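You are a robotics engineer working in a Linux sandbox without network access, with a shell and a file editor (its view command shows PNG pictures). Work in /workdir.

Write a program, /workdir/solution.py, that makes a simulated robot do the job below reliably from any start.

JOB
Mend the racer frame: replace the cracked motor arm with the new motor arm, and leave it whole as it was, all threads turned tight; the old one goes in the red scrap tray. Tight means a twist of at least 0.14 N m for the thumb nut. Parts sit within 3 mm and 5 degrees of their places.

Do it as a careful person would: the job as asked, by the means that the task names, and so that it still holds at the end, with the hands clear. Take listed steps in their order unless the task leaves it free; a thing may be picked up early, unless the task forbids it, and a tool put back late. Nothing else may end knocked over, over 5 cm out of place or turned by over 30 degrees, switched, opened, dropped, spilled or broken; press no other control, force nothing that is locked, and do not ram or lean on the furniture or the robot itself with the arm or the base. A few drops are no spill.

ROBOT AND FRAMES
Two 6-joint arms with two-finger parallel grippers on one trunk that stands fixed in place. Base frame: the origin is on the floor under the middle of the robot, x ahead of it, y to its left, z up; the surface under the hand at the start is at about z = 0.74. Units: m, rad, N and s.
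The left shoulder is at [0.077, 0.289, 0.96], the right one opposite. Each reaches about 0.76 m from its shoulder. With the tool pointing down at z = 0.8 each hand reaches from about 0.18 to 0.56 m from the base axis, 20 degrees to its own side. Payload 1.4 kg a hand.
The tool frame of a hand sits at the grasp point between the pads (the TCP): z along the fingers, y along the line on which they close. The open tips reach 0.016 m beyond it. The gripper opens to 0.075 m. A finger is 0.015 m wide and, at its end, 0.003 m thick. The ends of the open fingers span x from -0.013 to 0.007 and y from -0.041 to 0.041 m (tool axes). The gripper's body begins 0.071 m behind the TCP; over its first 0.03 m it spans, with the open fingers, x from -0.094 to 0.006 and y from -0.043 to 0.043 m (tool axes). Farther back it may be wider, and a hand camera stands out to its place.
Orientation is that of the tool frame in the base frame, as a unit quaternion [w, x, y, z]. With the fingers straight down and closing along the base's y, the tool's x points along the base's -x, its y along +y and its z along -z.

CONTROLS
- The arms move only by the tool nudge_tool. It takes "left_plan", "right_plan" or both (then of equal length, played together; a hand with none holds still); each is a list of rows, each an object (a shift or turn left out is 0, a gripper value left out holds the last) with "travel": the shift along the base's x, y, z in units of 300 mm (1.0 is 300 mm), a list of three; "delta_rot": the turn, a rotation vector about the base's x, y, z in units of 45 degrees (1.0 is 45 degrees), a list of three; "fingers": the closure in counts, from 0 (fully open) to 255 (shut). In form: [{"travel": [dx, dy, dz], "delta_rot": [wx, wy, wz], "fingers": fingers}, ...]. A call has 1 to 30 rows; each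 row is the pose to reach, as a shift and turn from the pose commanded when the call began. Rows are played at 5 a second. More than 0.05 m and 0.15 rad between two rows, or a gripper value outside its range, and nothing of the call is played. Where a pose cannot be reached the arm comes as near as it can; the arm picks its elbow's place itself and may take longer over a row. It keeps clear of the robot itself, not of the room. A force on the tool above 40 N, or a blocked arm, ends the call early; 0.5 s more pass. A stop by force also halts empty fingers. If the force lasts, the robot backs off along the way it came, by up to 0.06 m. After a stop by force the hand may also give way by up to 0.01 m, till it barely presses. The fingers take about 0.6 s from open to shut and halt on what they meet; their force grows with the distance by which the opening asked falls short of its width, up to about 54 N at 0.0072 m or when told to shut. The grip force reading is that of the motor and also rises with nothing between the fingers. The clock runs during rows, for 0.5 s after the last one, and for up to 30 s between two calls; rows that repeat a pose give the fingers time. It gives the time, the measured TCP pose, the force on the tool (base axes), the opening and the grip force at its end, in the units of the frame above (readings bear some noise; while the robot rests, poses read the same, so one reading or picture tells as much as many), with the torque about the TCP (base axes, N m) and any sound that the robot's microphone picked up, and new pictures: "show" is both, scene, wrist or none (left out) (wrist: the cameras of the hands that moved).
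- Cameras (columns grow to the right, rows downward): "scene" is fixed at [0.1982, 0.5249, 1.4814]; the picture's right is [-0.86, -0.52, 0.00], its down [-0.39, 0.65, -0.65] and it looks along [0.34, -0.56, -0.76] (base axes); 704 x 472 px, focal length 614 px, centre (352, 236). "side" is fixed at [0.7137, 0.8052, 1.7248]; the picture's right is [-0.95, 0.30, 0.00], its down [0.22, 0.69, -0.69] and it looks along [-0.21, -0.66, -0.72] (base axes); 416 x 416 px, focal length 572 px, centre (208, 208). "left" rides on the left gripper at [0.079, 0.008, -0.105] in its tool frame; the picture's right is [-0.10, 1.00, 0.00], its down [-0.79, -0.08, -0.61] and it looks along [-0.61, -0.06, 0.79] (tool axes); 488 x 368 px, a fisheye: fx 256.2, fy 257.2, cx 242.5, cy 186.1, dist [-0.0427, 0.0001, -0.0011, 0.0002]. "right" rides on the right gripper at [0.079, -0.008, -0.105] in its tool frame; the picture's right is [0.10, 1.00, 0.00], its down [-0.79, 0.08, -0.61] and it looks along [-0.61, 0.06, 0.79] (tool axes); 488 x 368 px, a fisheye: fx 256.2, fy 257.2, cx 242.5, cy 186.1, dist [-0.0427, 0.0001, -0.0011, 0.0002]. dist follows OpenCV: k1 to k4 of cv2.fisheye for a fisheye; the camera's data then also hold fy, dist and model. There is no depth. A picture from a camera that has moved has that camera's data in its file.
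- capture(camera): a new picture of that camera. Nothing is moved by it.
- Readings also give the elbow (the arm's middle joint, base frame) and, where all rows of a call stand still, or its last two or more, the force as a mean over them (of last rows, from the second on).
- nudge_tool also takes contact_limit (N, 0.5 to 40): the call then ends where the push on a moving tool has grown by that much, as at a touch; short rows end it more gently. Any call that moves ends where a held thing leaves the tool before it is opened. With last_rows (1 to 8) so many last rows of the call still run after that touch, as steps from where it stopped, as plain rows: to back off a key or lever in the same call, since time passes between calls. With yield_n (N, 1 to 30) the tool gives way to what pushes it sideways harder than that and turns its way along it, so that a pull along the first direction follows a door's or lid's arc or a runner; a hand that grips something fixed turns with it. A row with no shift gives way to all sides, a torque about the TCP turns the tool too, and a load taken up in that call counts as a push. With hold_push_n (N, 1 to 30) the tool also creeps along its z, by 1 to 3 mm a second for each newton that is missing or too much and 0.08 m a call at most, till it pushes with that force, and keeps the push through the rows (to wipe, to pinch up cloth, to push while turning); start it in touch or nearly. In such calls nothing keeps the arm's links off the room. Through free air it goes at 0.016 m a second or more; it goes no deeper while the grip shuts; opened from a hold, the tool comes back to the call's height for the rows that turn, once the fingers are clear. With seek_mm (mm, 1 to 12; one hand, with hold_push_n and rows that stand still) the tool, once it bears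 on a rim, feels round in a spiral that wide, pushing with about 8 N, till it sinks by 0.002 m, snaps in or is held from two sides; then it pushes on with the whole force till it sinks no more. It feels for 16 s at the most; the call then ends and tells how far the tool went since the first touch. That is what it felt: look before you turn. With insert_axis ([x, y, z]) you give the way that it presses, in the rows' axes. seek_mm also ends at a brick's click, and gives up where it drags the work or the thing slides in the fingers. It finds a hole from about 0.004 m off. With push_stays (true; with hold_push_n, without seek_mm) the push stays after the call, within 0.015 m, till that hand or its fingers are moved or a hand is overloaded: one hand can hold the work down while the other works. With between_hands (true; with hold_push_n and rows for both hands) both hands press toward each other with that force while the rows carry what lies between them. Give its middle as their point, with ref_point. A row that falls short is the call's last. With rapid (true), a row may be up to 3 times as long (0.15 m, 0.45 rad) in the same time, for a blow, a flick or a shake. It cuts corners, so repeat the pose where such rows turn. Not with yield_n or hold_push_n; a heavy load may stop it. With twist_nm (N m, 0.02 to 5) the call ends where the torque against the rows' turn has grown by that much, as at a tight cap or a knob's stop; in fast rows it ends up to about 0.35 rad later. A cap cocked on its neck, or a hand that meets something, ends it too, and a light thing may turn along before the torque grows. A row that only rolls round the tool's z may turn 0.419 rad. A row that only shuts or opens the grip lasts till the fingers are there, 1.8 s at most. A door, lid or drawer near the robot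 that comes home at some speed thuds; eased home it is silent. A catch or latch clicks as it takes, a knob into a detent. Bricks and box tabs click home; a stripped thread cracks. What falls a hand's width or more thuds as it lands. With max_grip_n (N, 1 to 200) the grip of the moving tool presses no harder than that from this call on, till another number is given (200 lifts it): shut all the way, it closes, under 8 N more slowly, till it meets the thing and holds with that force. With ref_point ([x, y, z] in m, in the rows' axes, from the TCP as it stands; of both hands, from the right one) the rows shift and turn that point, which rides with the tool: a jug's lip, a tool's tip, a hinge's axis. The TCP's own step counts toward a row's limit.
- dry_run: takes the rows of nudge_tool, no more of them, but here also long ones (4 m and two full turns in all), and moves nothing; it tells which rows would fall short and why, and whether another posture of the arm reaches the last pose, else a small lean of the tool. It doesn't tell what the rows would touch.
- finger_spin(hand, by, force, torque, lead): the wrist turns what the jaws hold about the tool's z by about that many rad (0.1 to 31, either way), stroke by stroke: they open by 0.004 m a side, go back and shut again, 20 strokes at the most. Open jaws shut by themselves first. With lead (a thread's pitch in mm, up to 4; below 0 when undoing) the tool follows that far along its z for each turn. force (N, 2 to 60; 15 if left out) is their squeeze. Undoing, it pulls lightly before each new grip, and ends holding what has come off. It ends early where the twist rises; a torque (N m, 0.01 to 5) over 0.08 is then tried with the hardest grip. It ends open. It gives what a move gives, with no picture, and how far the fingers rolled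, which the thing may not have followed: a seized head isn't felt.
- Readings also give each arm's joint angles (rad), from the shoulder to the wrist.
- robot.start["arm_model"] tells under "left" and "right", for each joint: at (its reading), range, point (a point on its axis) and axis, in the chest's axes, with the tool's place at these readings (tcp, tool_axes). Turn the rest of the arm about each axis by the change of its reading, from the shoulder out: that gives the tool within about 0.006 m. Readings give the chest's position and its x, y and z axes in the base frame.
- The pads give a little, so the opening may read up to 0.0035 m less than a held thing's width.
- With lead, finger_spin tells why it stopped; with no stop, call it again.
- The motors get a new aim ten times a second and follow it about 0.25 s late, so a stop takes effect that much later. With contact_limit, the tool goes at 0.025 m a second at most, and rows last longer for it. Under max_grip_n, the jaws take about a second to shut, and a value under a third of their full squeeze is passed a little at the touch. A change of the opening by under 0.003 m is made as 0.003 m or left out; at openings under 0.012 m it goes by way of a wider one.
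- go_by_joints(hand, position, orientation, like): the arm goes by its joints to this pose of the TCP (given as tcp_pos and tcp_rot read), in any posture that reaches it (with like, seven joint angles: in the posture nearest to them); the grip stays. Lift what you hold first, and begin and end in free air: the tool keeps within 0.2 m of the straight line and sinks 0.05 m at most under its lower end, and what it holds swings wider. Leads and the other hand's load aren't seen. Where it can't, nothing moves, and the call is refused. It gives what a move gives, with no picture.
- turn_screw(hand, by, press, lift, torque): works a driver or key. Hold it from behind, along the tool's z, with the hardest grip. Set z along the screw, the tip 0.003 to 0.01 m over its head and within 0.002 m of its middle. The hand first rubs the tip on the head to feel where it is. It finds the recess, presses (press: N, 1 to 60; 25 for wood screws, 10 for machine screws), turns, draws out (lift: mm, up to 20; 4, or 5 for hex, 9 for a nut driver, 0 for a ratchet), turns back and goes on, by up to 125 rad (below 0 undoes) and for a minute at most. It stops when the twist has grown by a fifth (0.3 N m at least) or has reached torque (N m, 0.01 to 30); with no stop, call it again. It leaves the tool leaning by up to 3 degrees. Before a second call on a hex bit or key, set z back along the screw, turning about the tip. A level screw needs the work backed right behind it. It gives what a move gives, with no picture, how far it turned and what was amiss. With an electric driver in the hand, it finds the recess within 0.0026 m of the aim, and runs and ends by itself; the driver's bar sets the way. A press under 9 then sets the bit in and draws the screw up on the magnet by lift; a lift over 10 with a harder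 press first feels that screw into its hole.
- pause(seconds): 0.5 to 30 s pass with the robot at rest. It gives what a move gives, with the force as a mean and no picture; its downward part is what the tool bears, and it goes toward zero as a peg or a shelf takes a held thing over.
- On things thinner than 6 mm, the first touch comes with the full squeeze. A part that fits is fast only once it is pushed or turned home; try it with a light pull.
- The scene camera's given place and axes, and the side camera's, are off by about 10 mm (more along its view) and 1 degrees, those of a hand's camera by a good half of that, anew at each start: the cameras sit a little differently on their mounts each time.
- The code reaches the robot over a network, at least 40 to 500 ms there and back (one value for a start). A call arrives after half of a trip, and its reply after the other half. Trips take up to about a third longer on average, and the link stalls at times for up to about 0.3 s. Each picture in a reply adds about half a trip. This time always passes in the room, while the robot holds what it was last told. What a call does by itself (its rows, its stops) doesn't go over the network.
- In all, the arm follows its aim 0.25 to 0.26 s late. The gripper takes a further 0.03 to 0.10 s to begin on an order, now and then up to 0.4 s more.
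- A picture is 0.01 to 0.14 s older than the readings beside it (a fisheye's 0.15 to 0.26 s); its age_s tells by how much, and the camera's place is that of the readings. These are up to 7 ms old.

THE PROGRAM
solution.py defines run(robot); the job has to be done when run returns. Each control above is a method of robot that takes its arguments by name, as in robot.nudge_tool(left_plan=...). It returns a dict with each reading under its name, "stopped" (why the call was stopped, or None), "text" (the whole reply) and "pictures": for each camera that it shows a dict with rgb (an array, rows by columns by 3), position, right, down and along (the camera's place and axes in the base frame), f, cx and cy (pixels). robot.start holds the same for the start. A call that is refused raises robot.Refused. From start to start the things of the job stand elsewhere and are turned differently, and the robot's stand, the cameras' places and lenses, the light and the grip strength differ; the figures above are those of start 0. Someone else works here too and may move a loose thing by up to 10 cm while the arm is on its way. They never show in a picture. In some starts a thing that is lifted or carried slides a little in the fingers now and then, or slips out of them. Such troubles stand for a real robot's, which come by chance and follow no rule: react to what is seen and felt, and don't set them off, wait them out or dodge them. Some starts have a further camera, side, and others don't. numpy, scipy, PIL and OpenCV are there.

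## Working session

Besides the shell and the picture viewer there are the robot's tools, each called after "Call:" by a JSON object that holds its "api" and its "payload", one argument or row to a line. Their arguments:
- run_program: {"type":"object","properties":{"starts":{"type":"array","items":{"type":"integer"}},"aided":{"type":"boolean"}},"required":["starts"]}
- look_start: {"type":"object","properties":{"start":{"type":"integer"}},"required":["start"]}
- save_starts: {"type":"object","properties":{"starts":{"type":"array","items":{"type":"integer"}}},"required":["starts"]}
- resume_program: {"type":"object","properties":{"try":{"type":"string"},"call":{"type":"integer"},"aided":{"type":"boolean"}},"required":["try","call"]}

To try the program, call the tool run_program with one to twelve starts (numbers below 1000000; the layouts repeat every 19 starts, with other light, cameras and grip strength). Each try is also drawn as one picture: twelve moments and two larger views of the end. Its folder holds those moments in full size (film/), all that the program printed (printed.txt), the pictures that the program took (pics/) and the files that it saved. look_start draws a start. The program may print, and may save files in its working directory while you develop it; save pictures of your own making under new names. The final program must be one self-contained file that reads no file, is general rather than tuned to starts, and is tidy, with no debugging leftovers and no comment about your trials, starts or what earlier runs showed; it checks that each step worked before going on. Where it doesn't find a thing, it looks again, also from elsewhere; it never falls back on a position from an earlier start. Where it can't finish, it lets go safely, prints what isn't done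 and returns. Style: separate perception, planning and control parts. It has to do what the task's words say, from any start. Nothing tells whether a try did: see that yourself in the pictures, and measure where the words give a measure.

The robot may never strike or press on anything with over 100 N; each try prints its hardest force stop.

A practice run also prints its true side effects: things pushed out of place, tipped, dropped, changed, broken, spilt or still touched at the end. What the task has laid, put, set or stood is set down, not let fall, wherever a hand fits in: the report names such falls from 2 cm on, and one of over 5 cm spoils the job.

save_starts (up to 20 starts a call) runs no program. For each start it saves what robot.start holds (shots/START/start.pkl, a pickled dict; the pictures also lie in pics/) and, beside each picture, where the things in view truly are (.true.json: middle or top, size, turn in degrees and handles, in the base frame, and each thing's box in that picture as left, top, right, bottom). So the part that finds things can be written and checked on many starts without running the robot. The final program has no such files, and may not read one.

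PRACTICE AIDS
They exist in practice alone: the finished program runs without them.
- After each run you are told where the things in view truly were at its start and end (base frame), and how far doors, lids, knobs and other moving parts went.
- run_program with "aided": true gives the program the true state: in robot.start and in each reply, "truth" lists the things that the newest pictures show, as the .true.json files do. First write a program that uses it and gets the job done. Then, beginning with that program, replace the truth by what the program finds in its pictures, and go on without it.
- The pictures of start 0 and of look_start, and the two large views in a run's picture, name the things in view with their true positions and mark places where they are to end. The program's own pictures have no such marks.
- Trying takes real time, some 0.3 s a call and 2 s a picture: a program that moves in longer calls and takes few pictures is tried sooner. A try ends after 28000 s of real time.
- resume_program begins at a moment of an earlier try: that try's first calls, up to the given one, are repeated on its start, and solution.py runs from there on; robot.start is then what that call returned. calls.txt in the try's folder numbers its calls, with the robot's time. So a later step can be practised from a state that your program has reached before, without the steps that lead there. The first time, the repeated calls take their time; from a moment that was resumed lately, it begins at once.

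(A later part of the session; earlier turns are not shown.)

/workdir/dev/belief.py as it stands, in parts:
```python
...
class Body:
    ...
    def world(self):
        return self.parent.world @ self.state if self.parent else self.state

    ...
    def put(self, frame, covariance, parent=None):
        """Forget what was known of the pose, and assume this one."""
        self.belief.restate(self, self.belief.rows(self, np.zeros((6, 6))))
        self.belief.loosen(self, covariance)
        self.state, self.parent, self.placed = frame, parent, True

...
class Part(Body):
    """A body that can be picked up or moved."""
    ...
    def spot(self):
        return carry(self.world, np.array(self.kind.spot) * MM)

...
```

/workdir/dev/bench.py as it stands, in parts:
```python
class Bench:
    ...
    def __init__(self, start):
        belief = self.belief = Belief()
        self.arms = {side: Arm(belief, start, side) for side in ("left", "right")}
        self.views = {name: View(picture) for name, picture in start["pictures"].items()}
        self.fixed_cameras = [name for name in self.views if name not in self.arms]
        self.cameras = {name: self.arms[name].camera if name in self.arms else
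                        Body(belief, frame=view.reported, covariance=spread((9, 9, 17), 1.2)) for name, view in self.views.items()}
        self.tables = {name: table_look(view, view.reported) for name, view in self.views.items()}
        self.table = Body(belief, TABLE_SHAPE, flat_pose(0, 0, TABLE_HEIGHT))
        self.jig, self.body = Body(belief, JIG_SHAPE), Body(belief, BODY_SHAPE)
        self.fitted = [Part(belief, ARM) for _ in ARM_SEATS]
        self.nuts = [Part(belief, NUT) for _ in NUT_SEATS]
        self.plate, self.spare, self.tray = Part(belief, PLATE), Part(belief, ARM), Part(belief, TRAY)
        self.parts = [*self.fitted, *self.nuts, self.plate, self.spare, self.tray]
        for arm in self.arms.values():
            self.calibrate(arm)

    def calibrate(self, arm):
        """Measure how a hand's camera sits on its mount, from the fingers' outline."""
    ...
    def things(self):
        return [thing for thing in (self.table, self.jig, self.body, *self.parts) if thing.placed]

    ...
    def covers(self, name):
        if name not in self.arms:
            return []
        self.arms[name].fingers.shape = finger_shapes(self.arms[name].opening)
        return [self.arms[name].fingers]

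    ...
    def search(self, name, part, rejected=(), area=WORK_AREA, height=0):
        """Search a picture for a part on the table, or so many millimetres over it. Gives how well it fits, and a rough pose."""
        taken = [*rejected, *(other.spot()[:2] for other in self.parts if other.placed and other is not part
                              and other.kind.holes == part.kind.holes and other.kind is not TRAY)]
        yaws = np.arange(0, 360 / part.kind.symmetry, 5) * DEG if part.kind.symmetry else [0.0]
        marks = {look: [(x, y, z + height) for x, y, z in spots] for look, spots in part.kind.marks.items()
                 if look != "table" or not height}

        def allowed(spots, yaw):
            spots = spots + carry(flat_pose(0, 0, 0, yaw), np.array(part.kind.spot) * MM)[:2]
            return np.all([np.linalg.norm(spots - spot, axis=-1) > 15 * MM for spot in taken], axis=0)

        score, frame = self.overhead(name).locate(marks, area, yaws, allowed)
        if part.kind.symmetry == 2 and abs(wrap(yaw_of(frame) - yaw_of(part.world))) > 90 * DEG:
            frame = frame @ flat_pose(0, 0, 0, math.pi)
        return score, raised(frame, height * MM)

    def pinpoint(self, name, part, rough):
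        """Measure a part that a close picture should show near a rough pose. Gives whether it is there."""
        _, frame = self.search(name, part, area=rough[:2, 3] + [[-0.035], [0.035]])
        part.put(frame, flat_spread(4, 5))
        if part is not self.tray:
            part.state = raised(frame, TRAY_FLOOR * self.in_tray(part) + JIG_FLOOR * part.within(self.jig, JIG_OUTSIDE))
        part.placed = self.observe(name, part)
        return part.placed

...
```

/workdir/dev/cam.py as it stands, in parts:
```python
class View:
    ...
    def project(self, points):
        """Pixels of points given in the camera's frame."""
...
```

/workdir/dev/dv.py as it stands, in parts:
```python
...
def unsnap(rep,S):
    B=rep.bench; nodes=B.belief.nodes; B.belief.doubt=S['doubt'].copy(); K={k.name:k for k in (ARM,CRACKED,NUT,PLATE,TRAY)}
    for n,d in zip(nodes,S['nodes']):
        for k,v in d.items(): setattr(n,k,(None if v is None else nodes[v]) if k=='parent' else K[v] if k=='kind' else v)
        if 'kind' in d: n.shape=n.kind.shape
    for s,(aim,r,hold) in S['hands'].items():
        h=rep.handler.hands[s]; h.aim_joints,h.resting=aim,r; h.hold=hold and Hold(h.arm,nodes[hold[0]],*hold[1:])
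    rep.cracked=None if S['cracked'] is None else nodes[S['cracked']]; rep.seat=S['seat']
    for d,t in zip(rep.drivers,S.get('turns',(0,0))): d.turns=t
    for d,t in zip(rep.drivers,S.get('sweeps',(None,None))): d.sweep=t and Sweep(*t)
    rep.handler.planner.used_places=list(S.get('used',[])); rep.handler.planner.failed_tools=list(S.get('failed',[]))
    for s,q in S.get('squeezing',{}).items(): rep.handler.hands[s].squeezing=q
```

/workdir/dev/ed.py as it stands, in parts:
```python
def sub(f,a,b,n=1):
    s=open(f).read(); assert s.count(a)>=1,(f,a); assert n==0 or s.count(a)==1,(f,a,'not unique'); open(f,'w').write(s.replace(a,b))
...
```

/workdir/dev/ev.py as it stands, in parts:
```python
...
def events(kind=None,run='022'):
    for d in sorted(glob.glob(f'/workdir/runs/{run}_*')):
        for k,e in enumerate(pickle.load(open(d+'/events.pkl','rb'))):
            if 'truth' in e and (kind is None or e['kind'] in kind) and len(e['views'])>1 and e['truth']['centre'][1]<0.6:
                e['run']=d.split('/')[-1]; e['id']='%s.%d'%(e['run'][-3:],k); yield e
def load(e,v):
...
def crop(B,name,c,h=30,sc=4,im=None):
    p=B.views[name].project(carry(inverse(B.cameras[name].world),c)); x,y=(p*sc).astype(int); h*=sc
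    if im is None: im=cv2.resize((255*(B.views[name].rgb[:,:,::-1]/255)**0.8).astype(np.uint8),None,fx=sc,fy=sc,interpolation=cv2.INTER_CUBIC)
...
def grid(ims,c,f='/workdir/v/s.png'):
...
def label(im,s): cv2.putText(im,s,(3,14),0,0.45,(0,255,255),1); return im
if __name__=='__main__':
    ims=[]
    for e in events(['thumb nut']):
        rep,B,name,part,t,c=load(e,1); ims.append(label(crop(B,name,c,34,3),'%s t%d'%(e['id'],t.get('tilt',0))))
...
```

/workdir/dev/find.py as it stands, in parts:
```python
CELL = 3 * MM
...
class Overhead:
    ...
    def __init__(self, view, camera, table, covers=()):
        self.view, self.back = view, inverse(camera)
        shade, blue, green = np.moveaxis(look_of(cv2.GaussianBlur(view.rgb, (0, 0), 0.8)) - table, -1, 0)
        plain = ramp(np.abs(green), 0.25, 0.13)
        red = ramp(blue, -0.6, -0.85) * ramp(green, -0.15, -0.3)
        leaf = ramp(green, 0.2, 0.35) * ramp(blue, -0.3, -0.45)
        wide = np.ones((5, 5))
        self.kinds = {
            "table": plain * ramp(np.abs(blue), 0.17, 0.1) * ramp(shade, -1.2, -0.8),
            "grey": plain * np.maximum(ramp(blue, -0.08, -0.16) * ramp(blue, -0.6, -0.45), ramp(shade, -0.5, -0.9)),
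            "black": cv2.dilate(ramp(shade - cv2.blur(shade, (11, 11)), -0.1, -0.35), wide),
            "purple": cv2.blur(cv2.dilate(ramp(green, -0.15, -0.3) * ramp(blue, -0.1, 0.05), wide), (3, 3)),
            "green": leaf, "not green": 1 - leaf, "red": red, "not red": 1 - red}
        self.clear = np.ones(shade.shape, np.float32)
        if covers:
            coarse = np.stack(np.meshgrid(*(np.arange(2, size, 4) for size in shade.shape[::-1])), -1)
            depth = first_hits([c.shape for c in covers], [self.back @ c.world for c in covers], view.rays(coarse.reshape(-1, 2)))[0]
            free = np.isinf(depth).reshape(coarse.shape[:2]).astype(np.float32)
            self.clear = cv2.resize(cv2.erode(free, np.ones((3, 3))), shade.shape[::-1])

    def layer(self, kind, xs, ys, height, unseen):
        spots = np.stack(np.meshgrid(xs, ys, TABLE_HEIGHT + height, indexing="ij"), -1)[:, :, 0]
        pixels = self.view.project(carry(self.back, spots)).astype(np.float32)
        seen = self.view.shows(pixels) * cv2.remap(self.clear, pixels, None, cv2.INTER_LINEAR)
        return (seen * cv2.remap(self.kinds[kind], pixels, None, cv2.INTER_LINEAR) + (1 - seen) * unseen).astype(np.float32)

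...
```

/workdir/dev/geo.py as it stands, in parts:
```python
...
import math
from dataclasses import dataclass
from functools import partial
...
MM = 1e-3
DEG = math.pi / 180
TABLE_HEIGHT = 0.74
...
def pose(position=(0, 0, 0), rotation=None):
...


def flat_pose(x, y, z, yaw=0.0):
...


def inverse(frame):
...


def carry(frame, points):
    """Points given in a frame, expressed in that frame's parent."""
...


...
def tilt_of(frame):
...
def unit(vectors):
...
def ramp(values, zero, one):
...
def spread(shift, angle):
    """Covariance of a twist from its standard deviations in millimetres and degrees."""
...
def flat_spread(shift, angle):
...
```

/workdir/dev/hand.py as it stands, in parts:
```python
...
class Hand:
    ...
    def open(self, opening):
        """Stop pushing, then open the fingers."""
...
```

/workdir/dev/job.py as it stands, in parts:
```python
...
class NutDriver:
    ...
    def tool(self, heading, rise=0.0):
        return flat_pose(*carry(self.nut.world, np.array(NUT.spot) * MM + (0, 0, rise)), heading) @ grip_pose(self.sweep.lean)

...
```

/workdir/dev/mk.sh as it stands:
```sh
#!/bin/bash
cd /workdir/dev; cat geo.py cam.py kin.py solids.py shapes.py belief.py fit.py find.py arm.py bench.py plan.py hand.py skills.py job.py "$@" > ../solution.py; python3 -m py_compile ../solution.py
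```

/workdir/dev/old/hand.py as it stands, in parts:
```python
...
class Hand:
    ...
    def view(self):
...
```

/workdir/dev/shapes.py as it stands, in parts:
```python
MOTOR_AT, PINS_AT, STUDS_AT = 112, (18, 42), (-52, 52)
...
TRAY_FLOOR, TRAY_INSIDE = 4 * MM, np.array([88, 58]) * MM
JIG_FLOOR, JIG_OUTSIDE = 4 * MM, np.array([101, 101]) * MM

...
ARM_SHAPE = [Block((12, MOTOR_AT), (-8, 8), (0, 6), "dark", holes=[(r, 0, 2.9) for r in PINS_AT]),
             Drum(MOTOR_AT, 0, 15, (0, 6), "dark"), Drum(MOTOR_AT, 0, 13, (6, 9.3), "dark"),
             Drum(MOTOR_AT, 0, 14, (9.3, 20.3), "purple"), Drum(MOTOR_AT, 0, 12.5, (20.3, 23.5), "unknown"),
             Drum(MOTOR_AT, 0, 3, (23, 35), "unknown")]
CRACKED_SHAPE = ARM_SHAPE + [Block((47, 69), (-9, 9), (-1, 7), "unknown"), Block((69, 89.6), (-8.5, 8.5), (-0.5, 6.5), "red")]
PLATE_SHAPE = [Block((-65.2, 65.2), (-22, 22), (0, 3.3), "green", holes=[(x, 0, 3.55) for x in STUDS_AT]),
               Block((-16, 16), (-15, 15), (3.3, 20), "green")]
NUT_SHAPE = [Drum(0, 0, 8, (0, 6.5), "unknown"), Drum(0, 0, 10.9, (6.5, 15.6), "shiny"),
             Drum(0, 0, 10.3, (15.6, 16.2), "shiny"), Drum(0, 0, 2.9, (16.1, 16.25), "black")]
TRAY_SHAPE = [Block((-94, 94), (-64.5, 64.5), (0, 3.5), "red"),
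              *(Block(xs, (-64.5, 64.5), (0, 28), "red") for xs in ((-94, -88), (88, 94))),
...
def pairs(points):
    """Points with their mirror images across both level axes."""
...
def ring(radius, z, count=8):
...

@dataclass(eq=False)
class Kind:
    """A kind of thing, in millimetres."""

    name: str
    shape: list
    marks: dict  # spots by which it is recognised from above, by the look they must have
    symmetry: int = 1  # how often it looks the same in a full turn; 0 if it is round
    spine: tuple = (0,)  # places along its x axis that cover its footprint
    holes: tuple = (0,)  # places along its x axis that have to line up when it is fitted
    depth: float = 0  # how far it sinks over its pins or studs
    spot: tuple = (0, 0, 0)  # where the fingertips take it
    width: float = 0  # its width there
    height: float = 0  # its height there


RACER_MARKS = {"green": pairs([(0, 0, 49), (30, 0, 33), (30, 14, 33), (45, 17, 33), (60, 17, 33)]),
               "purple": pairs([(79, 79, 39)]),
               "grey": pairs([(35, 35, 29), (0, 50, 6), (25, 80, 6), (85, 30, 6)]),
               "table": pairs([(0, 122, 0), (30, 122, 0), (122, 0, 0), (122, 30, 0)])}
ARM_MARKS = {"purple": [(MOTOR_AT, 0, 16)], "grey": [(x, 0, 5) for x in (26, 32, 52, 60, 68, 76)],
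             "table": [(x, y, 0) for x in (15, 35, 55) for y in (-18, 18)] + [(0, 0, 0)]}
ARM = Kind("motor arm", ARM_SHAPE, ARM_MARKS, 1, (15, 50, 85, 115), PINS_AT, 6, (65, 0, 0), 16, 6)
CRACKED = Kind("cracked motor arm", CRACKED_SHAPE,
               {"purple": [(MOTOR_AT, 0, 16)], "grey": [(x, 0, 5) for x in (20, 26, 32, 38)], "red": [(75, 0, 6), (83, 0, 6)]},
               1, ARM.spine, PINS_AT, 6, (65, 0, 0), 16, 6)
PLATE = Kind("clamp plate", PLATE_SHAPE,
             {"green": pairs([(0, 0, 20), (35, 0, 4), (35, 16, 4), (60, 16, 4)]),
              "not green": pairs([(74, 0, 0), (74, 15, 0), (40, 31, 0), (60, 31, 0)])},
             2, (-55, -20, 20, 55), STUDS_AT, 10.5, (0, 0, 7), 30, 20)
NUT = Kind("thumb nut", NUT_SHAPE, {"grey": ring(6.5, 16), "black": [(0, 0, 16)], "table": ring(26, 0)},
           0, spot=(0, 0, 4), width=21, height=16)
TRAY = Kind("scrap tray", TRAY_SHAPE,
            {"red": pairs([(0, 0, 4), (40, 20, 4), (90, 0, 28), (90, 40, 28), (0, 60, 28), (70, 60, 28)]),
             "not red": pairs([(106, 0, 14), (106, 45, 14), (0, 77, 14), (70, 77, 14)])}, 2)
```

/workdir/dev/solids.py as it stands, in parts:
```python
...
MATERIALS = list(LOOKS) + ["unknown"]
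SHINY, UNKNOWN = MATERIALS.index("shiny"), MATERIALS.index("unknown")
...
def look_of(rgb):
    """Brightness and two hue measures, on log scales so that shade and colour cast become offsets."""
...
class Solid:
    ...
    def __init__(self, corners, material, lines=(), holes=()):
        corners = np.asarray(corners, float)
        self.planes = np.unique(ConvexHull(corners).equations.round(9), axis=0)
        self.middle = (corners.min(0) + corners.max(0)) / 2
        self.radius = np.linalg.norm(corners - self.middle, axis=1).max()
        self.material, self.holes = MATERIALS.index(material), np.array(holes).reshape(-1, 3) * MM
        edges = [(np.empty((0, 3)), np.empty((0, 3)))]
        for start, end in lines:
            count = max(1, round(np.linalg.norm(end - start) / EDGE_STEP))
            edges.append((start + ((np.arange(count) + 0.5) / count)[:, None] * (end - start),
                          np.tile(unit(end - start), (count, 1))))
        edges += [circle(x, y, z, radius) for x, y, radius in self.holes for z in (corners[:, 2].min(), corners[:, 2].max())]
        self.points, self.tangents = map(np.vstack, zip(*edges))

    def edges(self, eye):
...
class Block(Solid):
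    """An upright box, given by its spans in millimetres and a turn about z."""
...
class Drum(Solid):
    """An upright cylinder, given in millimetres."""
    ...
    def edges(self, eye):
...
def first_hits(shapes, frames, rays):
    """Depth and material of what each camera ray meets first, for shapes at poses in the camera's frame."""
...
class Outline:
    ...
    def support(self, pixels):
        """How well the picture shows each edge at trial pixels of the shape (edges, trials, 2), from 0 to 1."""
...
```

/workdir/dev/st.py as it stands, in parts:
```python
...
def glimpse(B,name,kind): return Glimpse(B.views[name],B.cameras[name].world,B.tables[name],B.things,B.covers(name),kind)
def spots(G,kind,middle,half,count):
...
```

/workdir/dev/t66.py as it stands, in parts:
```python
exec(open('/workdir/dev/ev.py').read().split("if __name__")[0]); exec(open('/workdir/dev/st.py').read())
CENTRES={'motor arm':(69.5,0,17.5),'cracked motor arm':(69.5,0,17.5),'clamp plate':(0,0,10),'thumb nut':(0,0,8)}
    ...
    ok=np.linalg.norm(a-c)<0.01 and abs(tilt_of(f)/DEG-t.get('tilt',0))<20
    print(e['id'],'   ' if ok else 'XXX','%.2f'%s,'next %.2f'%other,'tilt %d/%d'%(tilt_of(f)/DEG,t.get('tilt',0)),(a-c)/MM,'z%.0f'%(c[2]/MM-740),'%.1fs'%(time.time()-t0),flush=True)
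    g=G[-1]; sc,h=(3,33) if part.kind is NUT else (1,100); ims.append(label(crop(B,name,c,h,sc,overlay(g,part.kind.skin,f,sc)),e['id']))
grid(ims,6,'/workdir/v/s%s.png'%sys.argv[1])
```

```bash
cd /workdir/dev; cat > e1.py <<'E'
from ed import *
# solids keep their corners
sub('solids.py',"""        corners = np.asarray(corners, float)
""","""        self.corners = corners = np.asarray(corners, float)
""")
sub('shapes.py',"JIG_FLOOR, JIG_OUTSIDE = 4 * MM, np.array([101, 101]) * MM","JIG_FLOOR, JIG_OUTSIDE = 6 * MM, np.array([101, 101]) * MM")
sub('shapes.py',"""TRAY_SHAPE = [""","""# The nut as it shows from any side, with its hub and both ends of its hole.
LOOSE_NUT_SHAPE = [Drum(0, 0, 6.4, (0, 6.5), "shiny"), Drum(0, 0, 10.6, (6.5, 16), "shiny"),
                   Drum(0, 0, 2.9, (16, 16.1), "black"), Drum(0, 0, 2.9, (-0.1, 0), "black")]
BOX_SHAPE = [Block((-54, 54), (-31.5, 31.5), (0, 32), "unknown")]
TRAY_SHAPE = [""")
s=open('shapes.py').read(); i=s.index('@dataclass(eq=False)')
s=s[:i]+'''@dataclass
class Grip:
    """Where the fingertips take a part, its width there and its height over them, in millimetres."""

    spot: tuple = (0, 0, 0)
    width: float = 0
    height: float = 0


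@dataclass
class Fall:
    """How a part may lie after a fall, in millimetres and degrees."""

    shape: list
    look: str  # how its core stands out in a picture
    core: tuple
    rolls: tuple
    pitches: tuple
    yaw_step: float
    girth: float = 0  # its width at the core, by which it can be rolled upright


@dataclass(eq=False)
class Kind:
    """A kind of thing, in millimetres."""

    name: str
    shape: list
    marks: dict  # spots by which it is recognised from above, by the look they must have
    symmetry: int = 1  # how often it looks the same in a full turn; 0 if it is round
    spine: tuple = (0,)  # places along its x axis that cover its footprint
    holes: tuple = (0,)  # places along its x axis that have to line up when it is fitted
    depth: float = 0  # how far it sinks over its pins or studs
    grip: Grip = field(default_factory=Grip)
    fall: Fall = None


def arm_kind(name, shape, marks):
    fall = Fall(shape, "purple", (MOTOR_AT, 0, 15), (0, -90, 90, -140, 140), (0, -16, 16), 8, 28)
    return Kind(name, shape, {"purple": [(MOTOR_AT, 0, 16)], **marks}, 1, (15, 50, 85, 115), PINS_AT, 6, Grip((65, 0, 0), 16, 6), fall)


RACER_MARKS = {"green": pairs([(0, 0, 49), (30, 0, 33), (30, 14, 33), (45, 17, 33), (60, 17, 33)]),
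               "purple": pairs([(79, 79, 39)]),
               "grey": pairs([(35, 35, 29), (0, 50, 6), (25, 80, 6), (85, 30, 6)]),
               "table": pairs([(0, 122, 0), (30, 122, 0), (122, 0, 0), (122, 30, 0)])}
ARM = arm_kind("motor arm", ARM_SHAPE, {"grey": [(x, 0, 5) for x in (26, 32, 52, 60, 68, 76)],
                                        "table": [(x, y, 0) for x in (15, 35, 55) for y in (-18, 18)] + [(0, 0, 0)]})
CRACKED = arm_kind("cracked motor arm", CRACKED_SHAPE, {"grey": [(x, 0, 5) for x in (20, 26, 32, 38)], "red": [(75, 0, 6), (83, 0, 6)]})
PLATE = Kind("clamp plate", PLATE_SHAPE,
             {"green": pairs([(0, 0, 20), (35, 0, 4), (35, 16, 4), (60, 16, 4)]),
              "not green": pairs([(74, 0, 0), (74, 15, 0), (40, 31, 0), (60, 31, 0)])},
             2, (-55, -20, 20, 55), STUDS_AT, 10.5, Grip((0, 0, 7), 30, 13),
             Fall(PLATE_SHAPE, "green", (0, 0, 5), (0, -20, 20), (0, -15, 15), 10))
NUT = Kind("thumb nut", NUT_SHAPE, {"grey": ring(6.5, 16), "black": [(0, 0, 16)], "table": ring(26, 0)}, 0,
           grip=Grip((0, 0, 4), 21, 12), fall=Fall(LOOSE_NUT_SHAPE, "edgy", (0, 0, 9), (0, 54, 90, 180), (0,), 20, 21))
TRAY = Kind("scrap tray", TRAY_SHAPE,
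            {"red": pairs([(0, 0, 4), (40, 20, 4), (90, 0, 28), (90, 40, 28), (0, 60, 28), (70, 60, 28)]),
             "not red": pairs([(106, 0, 14), (106, 45, 14), (0, 77, 14), (70, 77, 14)])}, 2)
BOX = Kind("receiver box", BOX_SHAPE,
           {"teal": pairs([(0, 23, 30), (22, 23, 30), (45, 23, 30), (46, 0, 30)]), "not teal": pairs([(62, 15, 30), (30, 40, 30)])}, 2)


'''
open('shapes.py','w').write(s)
sub('geo.py','import dataclass','import dataclass, field')
s=open('find.py').read()
a=s.index('        leaf = ramp('); b=s.index('    def layer(')
s=s[:a]+'''        leaf, teal = ramp(green, 0.2, 0.35) * ramp(blue, -0.3, -0.45), ramp(green, 0.25, 0.4) * ramp(blue, -0.45, -0.3)
        wide = np.ones((5, 5))
        self.kinds = {
            "table": plain * ramp(np.abs(blue), 0.17, 0.1) * ramp(shade, -1.2, -0.8),
            "grey": plain * np.maximum(ramp(blue, -0.08, -0.16) * ramp(blue, -0.6, -0.45), ramp(shade, -0.5, -0.9)),
            "black": cv2.dilate(ramp(shade - cv2.blur(shade, (11, 11)), -0.1, -0.35), wide),
            "purple": cv2.blur(cv2.dilate(ramp(green, -0.15, -0.3) * ramp(blue, -0.1, 0.05), wide), (3, 3)),
            "green": leaf, "not green": 1 - leaf, "red": red, "not red": 1 - red, "teal": teal, "not teal": 1 - teal}
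        self.clear = np.ones(shade.shape, np.float32)
        if covers:
            self.clear = cv2.erode(np.isinf(self.render(covers, 4)[0]).astype(np.float32), np.ones((9, 9)))

    def render(self, bodies, step):
        """Depth and material of the bodies at each pixel, worked out at every so many."""
        size = self.view.rgb.shape[1::-1]
        coarse = np.stack(np.meshgrid(*(np.arange(step // 2, side, step) for side in size)), -1)
        hits = first_hits([body.shape for body in bodies], [self.back @ body.world for body in bodies], self.view.rays(coarse.reshape(-1, 2)))
        return [cv2.resize(hit.reshape(coarse.shape[:2]).astype(np.float32), size, interpolation=cv2.INTER_NEAREST) for hit in hits]

'''+s[b:]
open('find.py','w').write(s)
sub('bench.py',"""        self.plate, self.spare, self.tray = Part(belief, PLATE), Part(belief, ARM), Part(belief, TRAY)
        self.parts = [*self.fitted, *self.nuts, self.plate, self.spare, self.tray]
        for arm in self.arms.values():
            self.calibrate(arm)
""","""        self.plate, self.spare, self.tray = Part(belief, PLATE), Part(belief, ARM), Part(belief, TRAY)
        for arm in self.arms.values():
            self.calibrate(arm)
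        self.box = Part(belief, BOX)
        self.parts = [*self.fitted, *self.nuts, self.plate, self.spare, self.tray, self.box]
""")
sub('bench.py',"np.array(part.kind.spot) * MM)[:2]","np.array(part.kind.grip.spot) * MM)[:2]")
sub('bench.py',"and other.kind is not TRAY)]","and other.kind.fall)]")
sub('bench.py',"""    def pinpoint(self, name""","""    def find_roughly(self, part, least):
        \"\"\"Note where the fixed cameras show a part on the table, if it fits this well.\"\"\"
        score, frame = max((self.search(name, part) for name in self.fixed_cameras), key=lambda found: found[0])
        if score > least:
            part.put(frame, flat_spread(5, 5))

    def pinpoint(self, name""")
sub('belief.py',"np.array(self.kind.spot) * MM","np.array(self.kind.grip.spot) * MM")
sub('dv.py',"B.belief.doubt=S['doubt'].copy(); K={k.name:k for k in (ARM,CRACKED,NUT,PLATE,TRAY)}","B.belief.doubt=np.pad(S['doubt'],(0,len(B.belief.doubt)-len(S['doubt']))); K={k.name:k for k in (ARM,CRACKED,NUT,PLATE,TRAY,BOX)}")
sub('mk.sh','find.py','find.py lying.py'); sub('all.py',"'find',","'find','lying',")
E
python3 e1.py
cat > lying.py <<'E'
SEARCH_REACH = 0.1


def disc(size):
    return cv2.getStructuringElement(cv2.MORPH_ELLIPSE, (size, size))


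def soften(layer, blur):
    return cv2.GaussianBlur(layer.astype(np.float32), (0, 0), blur)


class Glimpse(Overhead):
    """A close picture, with the direction of those of its edges that no known thing accounts for."""

    def __init__(self, view, camera, table, things, covers):
        super().__init__(view, camera, table, covers)
        known = self.render(things + covers, 2)[1]
        plain = (cv2.dilate(known, disc(7)) == cv2.erode(known, disc(7))) & ~np.isin(known, [UNKNOWN, SHINY])
        look = look_of(view.rgb) * (1, 0.5, 0.5)
        fine = soften(look, 1) - 0.7 * soften(look, 3)
        doubled = (cv2.Sobel(fine, -1, 1, 0) + 1j * cv2.Sobel(fine, -1, 0, 1)) ** 2
        strength = np.abs(doubled).sum(-1)
        doubled = doubled.sum(-1) / (strength + 4 * np.median(strength[plain]) + 0.001) * plain
        self.grain = {blur: soften(np.dstack([doubled.real, doubled.imag]), blur) for blur in (1, 2, 4, 5)}
        strange = 1 - cv2.dilate(np.float32(known == MATERIALS.index("purple")), disc(13))
        self.kinds.update(edgy=2 * np.maximum(soften(np.abs(doubled), 5) - np.linalg.norm(self.grain[5], axis=-1), 0),
                          purple=soften(self.kinds["purple"] * strange, 5), green=cv2.blur(self.kinds["green"], (41, 41)))

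    def likeness(self, shape, frame, trials, blur):
        """How well the picture shows the edges of a shape at trial poses, which lie near a frame."""
        near = self.back @ frame
        points, tangents = (np.vstack(part)[::blur] for part in zip(*(solid.edges(inverse(near)[:3, 3]) for solid in shape)))
        seen = carry(near, points)
        shown = first_hits([shape], [near], unit(seen))[0] > np.linalg.norm(seen, axis=1) - 0.7 * MM
        along = (self.view.project(seen + 1e-4 * tangents @ near[:3, :3].T) - self.view.project(seen))[shown] @ (1, 1j)
        across = -along ** 2 / np.abs(along) / np.abs(along).max()
        trials = (self.back @ trials).astype(np.float32)
        pixels = self.view.project(trials[:, :3, 3:].transpose(2, 0, 1) + np.tensordot(np.float32(points[shown]), trials[:, :3, :3], (1, 2)))
        grain = cv2.remap(self.grain[blur], pixels.astype(np.float32), None, cv2.INTER_LINEAR)
        return (across.real @ grain[..., 0] + across.imag @ grain[..., 1]) / math.sqrt(np.abs(across).sum() * 100 / blur)


def relief(things, spots):
    """The height over the table of the topmost thing at each of some spots."""
    eye = np.array([*spots.reshape(-1, 2).mean(0), TABLE_HEIGHT + 20])
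    rays = unit(np.pad(spots.reshape(-1, 2) - eye[:2], ((0, 0), (0, 1)), constant_values=-20))
    depth = first_hits([thing.shape for thing in things], [pose(-eye) @ thing.world for thing in things], rays)[0]
    return (20 + depth * rays[:, 2]).reshape(spots.shape[:-1])


class Hunt:
    """The search for a part, however it lies, in several glimpses of one region."""

    def __init__(self, kind, glimpses, things):
        self.kind, self.fall, self.glimpses, self.things = kind, kind.fall, glimpses, things
        self.core, self.small = np.array(kind.fall.core) * MM, kind is NUT
        self.random = np.random.default_rng(0)

    def clusters(self, middle, rejected):
        """Groups of places at which all glimpses show something like the part's core, the likeliest first."""
        xs, ys = (np.arange(-SEARCH_REACH, SEARCH_REACH, CELL) + centre for centre in middle[:2])
        heights = np.arange(8, 64, 2.5 if self.small else 5) * MM
        places = np.stack(np.meshgrid(xs, ys, TABLE_HEIGHT + heights, indexing="ij"), -1)
        score = np.dstack([np.mean([np.sqrt(glimpse.layer(self.fall.look, xs, ys, height, 0.05)) for glimpse in self.glimpses], 0)
                           for height in heights]) * (1 - 2 * heights)
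        if self.small:
            supports = [relief(things, places[:, :, 0, :2]) for things in (self.things[:2], self.things)]
            score *= np.any([np.abs(heights - support[..., None] - 10.5 * MM) < 3.6 * MM for support in supports], axis=0)
        for spot in rejected:
            score[np.linalg.norm(places - spot, axis=-1) < 12 * MM] = 0
        for _ in range(14 if self.small else 3):
            top, distance = score.max(), np.linalg.norm(places - places.reshape(-1, 3)[score.argmax()], axis=-1)
            if top < 0.25:
                return
            yield places[(distance < (16 if self.small else 9) * MM) & (score > 0.6 * top)]
            score[distance < (16 if self.small else 30) * MM] = 0

    def postures(self):
        for roll, pitch in itertools.product(self.fall.rolls, self.fall.pitches):
            yaws = np.arange(0, 360 / max(1, self.kind.symmetry), self.fall.yaw_step)
            for yaw in yaws if self.kind.symmetry or roll % 180 else [0]:
                yield pose(rotation=Rotation.from_euler("xyz", (roll, pitch, yaw), degrees=True).as_matrix()) @ pose(-self.core)

    def best_of(self, frame, trials, blur):
        scores = np.mean([glimpse.likeness(self.fall.shape, frame, trials, blur) for glimpse in self.glimpses], axis=0)
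        return scores.max(), trials[scores.argmax()]

    def polish(self, frame, blurs):
        """Climb from a pose to a better one, by chance steps that shrink with the blur."""
        corners = np.vstack([solid.corners for solid in self.fall.shape])
        pivot, lever = corners.mean(0), max(10 * MM, np.ptp(corners[:, 0]) / 3)
        for blur in blurs:
            steps = self.random.normal(size=(200, 6)) * self.random.choice([0.3, 0.6, 1.2], (200, 1)) * blur * MM
            steps[0], steps[self.random.random(steps.shape) > 0.6] = 0, 0
            moves = np.tile(np.eye(4), (len(steps), 1, 1))
            moves[:, :3, 3], moves[:, :3, :3] = steps[:, :3], Rotation.from_rotvec(steps[:, 3:] / (12 * MM, lever, lever)).as_matrix()
            score, frame = self.best_of(frame, frame @ pose(pivot) @ moves @ pose(-pivot), blur)
        return score, frame

    def find(self, middle, rejected=()):
        """How well the part fits at its best pose near the middle, and that pose."""
        blur, found = 2 if self.small else 4, []
        for places in self.clusters(middle, rejected):
            shifts = np.array([pose(place) for place in places])
            found += [self.best_of(pose(places.mean(0)) @ posture, shifts @ posture, blur) for posture in self.postures()]
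        for count, blurs in ((30, (blur,) * 4), (12, (blur,) * 2 + (2,) * 3), (5, (2,) * 2 + (1,) * 6)):
            found = [self.polish(frame, blurs) for _, frame in sorted(found, key=lambda pair: -pair[0])[:count]]
        self.found = found
        return max(found, key=lambda pair: pair[0], default=(0, None))


E
cat > t67.py <<'E'
exec(open('/workdir/dev/ev.py').read().split("if __name__")[0])
def overlay(g,shape,frame,sc):
    im=cv2.resize((255*(g.view.rgb[:,:,::-1]/255)**0.7).astype(np.uint8),None,fx=sc,fy=sc,interpolation=cv2.INTER_CUBIC)
    frame=g.back@frame; points=np.vstack([s.edges(inverse(frame)[:3,3])[0] for s in shape]); seen=carry(frame,points)
    keep=first_hits([shape],[frame],unit(seen))[0]>np.linalg.norm(seen,axis=1)-0.7*MM
    for p in g.view.project(seen[keep]):
        x,y=np.round((p+.5)*sc-.5).astype(int); im[max(y,0):y+1,max(x,0):x+1]=(0,255,255)
    return im
CENTRES={'motor arm':(69.5,0,17.5),'cracked motor arm':(69.5,0,17.5),'clamp plate':(0,0,10),'thumb nut':(0,0,8)}
def glimpses(e):
    G=[]
    for v in range(len(e['views'])):
        rep,B,name,part,t,c=load(e,v); B.box.put(flat_pose(*B.jig.world[:2,3]+(-0.215,0.02),0.74,-96*DEG),spread(0,0))
        G.append(Glimpse(B.views[name],B.cameras[name].world,B.tables[name],B.things,B.covers(name)))
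    return G,rep,B,name,part,t,c
if __name__=='__main__':
  ims=[]; kinds={'n':['thumb nut'],'a':['motor arm','cracked motor arm'],'p':['clamp plate']}[sys.argv[1]]; res={}
  for e in events(kinds):
    if sys.argv[2:] and e['id'] not in sys.argv[2:]: continue
    G,rep,B,name,part,t,c=glimpses(e); rng=np.random.default_rng(int(float(e['id'])*10))
    t0=time.time(); H=Hunt(part.kind,G,B.things); s,f=H.find(c+rng.uniform(-0.03,0.03,3))
    if f is None: print(e['id'],'nothing'); continue
    ctr=lambda f: carry(f,np.array(CENTRES[e['kind']])*MM); a=ctr(f); res[e['id']]=(s,f)
    other=max([o[0] for o in H.found if o[1][:3,2]@f[:3,2]<0.8 or np.linalg.norm(ctr(o[1])-a)>0.012]+[0])
    ok=np.linalg.norm(a-c)<0.01 and abs(tilt_of(f)/DEG-t.get('tilt',0))<20
    print(e['id'],'   ' if ok else 'XXX','%.2f'%s,'next %.2f'%other,'tilt %d/%d'%(tilt_of(f)/DEG,t.get('tilt',0)),((a-c)/MM).round().astype(int),'z%.0f'%(c[2]/MM-740),'%.0fs'%(time.time()-t0),flush=True)
    g=G[-1]; sc,h=(3,33) if part.kind is NUT else (1,100); ims.append(label(crop(B,name,c,h,sc,overlay(g,part.kind.fall.shape,f,sc)),e['id']))
  grid(ims,6,'/workdir/v/s%s.png'%sys.argv[1]); pickle.dump(res,open('/workdir/v/res%s.pkl'%sys.argv[1],'wb'))
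E
export OMP_NUM_THREADS=1 OPENBLAS_NUM_THREADS=1; (python3 t67.py n > /tmp/n.txt 2>&1 &) ; timeout 560 python3 t67.py a > /tmp/a.txt 2>&1; cat /tmp/n.txt; echo; cat /tmp/a.txt
```

```text
Traceback (most recent call last):
  File "/workdir/dev/t67.py", line 1, in <module>
    exec(open('/workdir/dev/ev.py').read().split("if __name__")[0])
    ~~~~^^^^^^^^^^^^^^^^^^^^^^^^^^^^^^^^^^^^^^^^^^^^^^^^^^^^^^^^^^^
  File "<string>", line 1, in <module>
  File "<string>", line 1, in <module>
  File "job.py", line 4, in <module>
    TURNING_OPENING = (NUT.width + 12) * MM
                       ^^^^^^^^^
AttributeError: 'Kind' object has no attribute 'width'

Traceback (most recent call last):
  File "/workdir/dev/t67.py", line 1, in <module>
    exec(open('/workdir/dev/ev.py').read().split("if __name__")[0])
    ~~~~^^^^^^^^^^^^^^^^^^^^^^^^^^^^^^^^^^^^^^^^^^^^^^^^^^^^^^^^^^^
  File "<string>", line 1, in <module>
  File "<string>", line 1, in <module>
  File "job.py", line 4, in <module>
    TURNING_OPENING = (NUT.width + 12) * MM
                       ^^^^^^^^^
AttributeError: 'Kind' object has no attribute 'width'
```

```bash
cd /workdir/dev; sed -i 's/NUT\.width/NUT.grip.width/g; s/NUT\.spot/NUT.grip.spot/g' job.py; export OMP_NUM_THREADS=1 OPENBLAS_NUM_THREADS=1; (python3 t67.py n > /tmp/n.txt 2>&1 &) ; timeout 560 python3 t67.py a > /tmp/a.txt 2>&1; cat /tmp/n.txt; echo; cat /tmp/a.txt
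```

```text
114.0     0.45 next 0.00 tilt 167/180 [ 2  0 -2] z8 2s
114.1 XXX 0.48 next 0.42 tilt 58/59 [52 67 24] z16 2s
115.0     0.63 next 0.51 tilt 176/180 [-1  5  0] z8 2s
115.1     0.69 next 0.60 tilt 176/180 [ 0  3 -1] z8 2s
116.0 XXX 0.46 next 0.44 tilt 53/90 [-45 -78  27] z17 2s
116.1     0.55 next 0.45 tilt 173/180 [ 2  5 -2] z8 2s
117.0     0.71 next 0.60 tilt 177/180 [1 5 0] z8 2s
117.1 XXX 0.33 next 0.29 tilt 53/180 [68 30  8] z8 2s
118.0 XXX 0.52 next 0.44 tilt 137/54 [ 11 -61  22] z16 2s
118.1 XXX 0.50 next 0.49 tilt 22/0 [4 5 0] z8 3s
119.0 XXX 0.47 next 0.00 tilt 146/90 [ 28 -53 -10] z11 3s
119.1     0.68 next 0.64 tilt 3/0 [ 2  3 -1] z8 3s
120.0 XXX 0.26 next 0.26 tilt 24/90 [ 88 -23 -11] z11 3s
120.1     0.49 next 0.42 tilt 88/90 [2 2 0] z11 2s
121.0     0.50 next 0.41 tilt 94/90 [-2  0  0] z11 2s
121.1 XXX 0.45 next 0.26 tilt 60/180 [-36 -79  26] z14 3s
122.0 XXX 0.33 next 0.33 tilt 50/0 [67  1  8] z8 2s
122.1     0.53 next 0.51 tilt 23/29 [-1  1 -1] z16 2s
123.0     0.47 next 0.00 tilt 59/54 [ 1  4 -1] z10 3s
124.0 XXX 0.28 next 0.23 tilt 113/59 [-39 -42 -13] z10 3s
124.1 XXX 0.49 next 0.43 tilt 51/90 [-15  39  26] z17 3s
125.0     0.43 next 0.00 tilt 57/54 [ 4  3 -1] z10 2s
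125.1 XXX 0.44 next 0.36 tilt 135/103 [ 29 -59  16] z18 3s

114.3 XXX 0.58 next 0.57 tilt 62/66 [  1   2 -24] z22 6s
114.4     0.28 next 0.27 tilt 10/0 [-3  0 -7] z47 8s
115.3     0.60 next 0.00 tilt 134/137 [ 1 -1 -1] z23 9s
115.4 XXX 0.84 next 0.84 tilt 132/92 [114  17 -30] z24 8s
116.3     1.08 next 0.00 tilt 1/0 [-3 -2  1] z17 9s
116.4     0.79 next 0.00 tilt 92/93 [-1  0  0] z14 9s
117.3     0.90 next 0.00 tilt 22/23 [-1  0  1] z44 9s
117.4     1.17 next 0.00 tilt 16/17 [-4  0  4] z38 5s
118.3 XXX 0.55 next 0.53 tilt 71/93 [  3  -6 -13] z14 6s
118.4     1.04 next 0.00 tilt 0/0 [-2 -2  2] z17 6s
119.3 XXX 0.94 next 0.00 tilt 34/0 [-9  3  4] z17 5s
119.4     0.90 next 0.00 tilt 2/0 [-1  4  2] z17 6s
120.3     0.90 next 0.00 tilt 7/6 [3 1 0] z29 7s
120.4     0.71 next 0.52 tilt 90/90 [0 0 0] z31 7s
121.3     0.83 next 0.82 tilt 143/137 [ 0  2 -1] z23 5s
121.4 XXX 0.67 next 0.64 tilt 164/6 [  3  -2 -21] z44 6s
122.3 XXX 0.60 next 0.59 tilt 63/16 [ 42   9 -36] z50 7s
123.3     1.11 next 0.00 tilt 1/0 [-2 -2  2] z17 7s
123.4 XXX 1.01 next 0.95 tilt 136/0 [ 85  53 -19] z17 4s
124.3 XXX 0.63 next 0.00 tilt 4/0 [  7   3 -13] z17 8s
124.4     1.15 next 0.00 tilt 4/0 [1 4 3] z17 8s
125.3     1.13 next 0.00 tilt 92/93 [-1  0  1] z11 7s
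```

```bash
cd /workdir/dev; cat > t68.py <<'E'
exec(open('/workdir/dev/t67.py').read().split("if __name__=='__main__':\n  ims")[0])
ims=[]
for e in events(['thumb nut']):
    if sys.argv[1:] and e['id'] not in sys.argv[1:]: continue
    G,rep,B,name,part,t,c=glimpses(e); out=e['id']; row=[]
    for v,g in enumerate(G):
        H=Hunt(NUT,[g],B.things); r=np.arange(-9,9.1,1)*MM; sh=np.array([pose(c+(x,y,0)) for x in r for y in r])
        P=[p for p in H.postures() if abs(tilt_of(p)/DEG-t.get('tilt',0))<30]
        s,f=max((H.best_of(pose(c)@p,sh@p,2) for p in P),key=lambda o:o[0]); core=carry(f,H.core)
        out+=' | %.2f %s e%.2f'%(s,((core-c)/MM)[:2].round().astype(int),np.sqrt(g.layer('edgy',[core[0]],[core[1]],core[2]-0.74,0.05)[0,0]))
        p=g.view.project(carry(g.back,c)).astype(int); h=30
        gr=g.grain[1]; hsv=np.dstack([(np.arctan2(gr[...,1],gr[...,0])/np.pi*90+90),np.full(gr.shape[:2],255),np.clip(np.hypot(gr[...,0],gr[...,1])*400,0,255)]).astype(np.uint8)
        for im in ((255*(g.view.rgb[:,:,::-1]/255)**0.7).astype(np.uint8),cv2.cvtColor(hsv,cv2.COLOR_HSV2BGR)):
            x,y=np.clip(p,0,(487,367)); row.append(cv2.resize(cv2.copyMakeBorder(im,h,h,h,h,0)[y:y+2*h,x:x+2*h],None,fx=2,fy=2))
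    label(row[0],e['id']); ims+=row; print(out)
grid(ims,12)
E
python3 t68.py 114.1 116.0 117.1 118.0 119.0 120.0 121.1 122.0 124.0 124.1 125.1 118.1
```

```text
114.1 | 0.14 [-3 -6] e0.67 | 0.36 [ 0 -1] e0.58 | 0.18 [ 2 -1] e0.75
116.0 | 0.25 [0 1] e1.00 | 0.31 [-1  2] e0.83 | 0.31 [-2  1] e1.13
117.1 | 0.30 [-2  2] e0.87 | 0.04 [ 2 -6] e0.16 | 0.04 [ 3 -1] e0.18
118.0 | 0.33 [1 6] e1.13 | 0.26 [1 2] e1.28 | 0.28 [2 1] e1.15
118.1 | 0.40 [1 4] e1.02 | 0.37 [1 4] e1.02 | 0.39 [2 4] e0.66
119.0 | 0.20 [9 2] e0.94 | 0.34 [1 5] e1.13 | 0.33 [-1  4] e1.11
120.0 | 0.27 [1 2] e1.18 | 0.18 [-2  8] e1.02 | 0.21 [0 9] e1.15
121.1 | 0.00 [-9 -9] e0.22 | 0.43 [1 2] e1.23 | 0.44 [0 0] e1.10
122.0 | 0.24 [2 1] e0.59 | 0.07 [ 0 -9] e0.08 | 0.04 [ 9 -5] e0.17
124.0 | 0.00 [-9 -9] e0.22 | 0.28 [3 9] e1.20 | 0.17 [8 9] e1.10
124.1 | 0.27 [1 0] e1.10 | 0.33 [ 0 -3] e1.00 | 0.31 [ 0 -3] e1.08
125.1 | 0.24 [-9 -7] e0.62 | 0.25 [-1  4] e1.13 | 0.20 [6 9] e1.09
```

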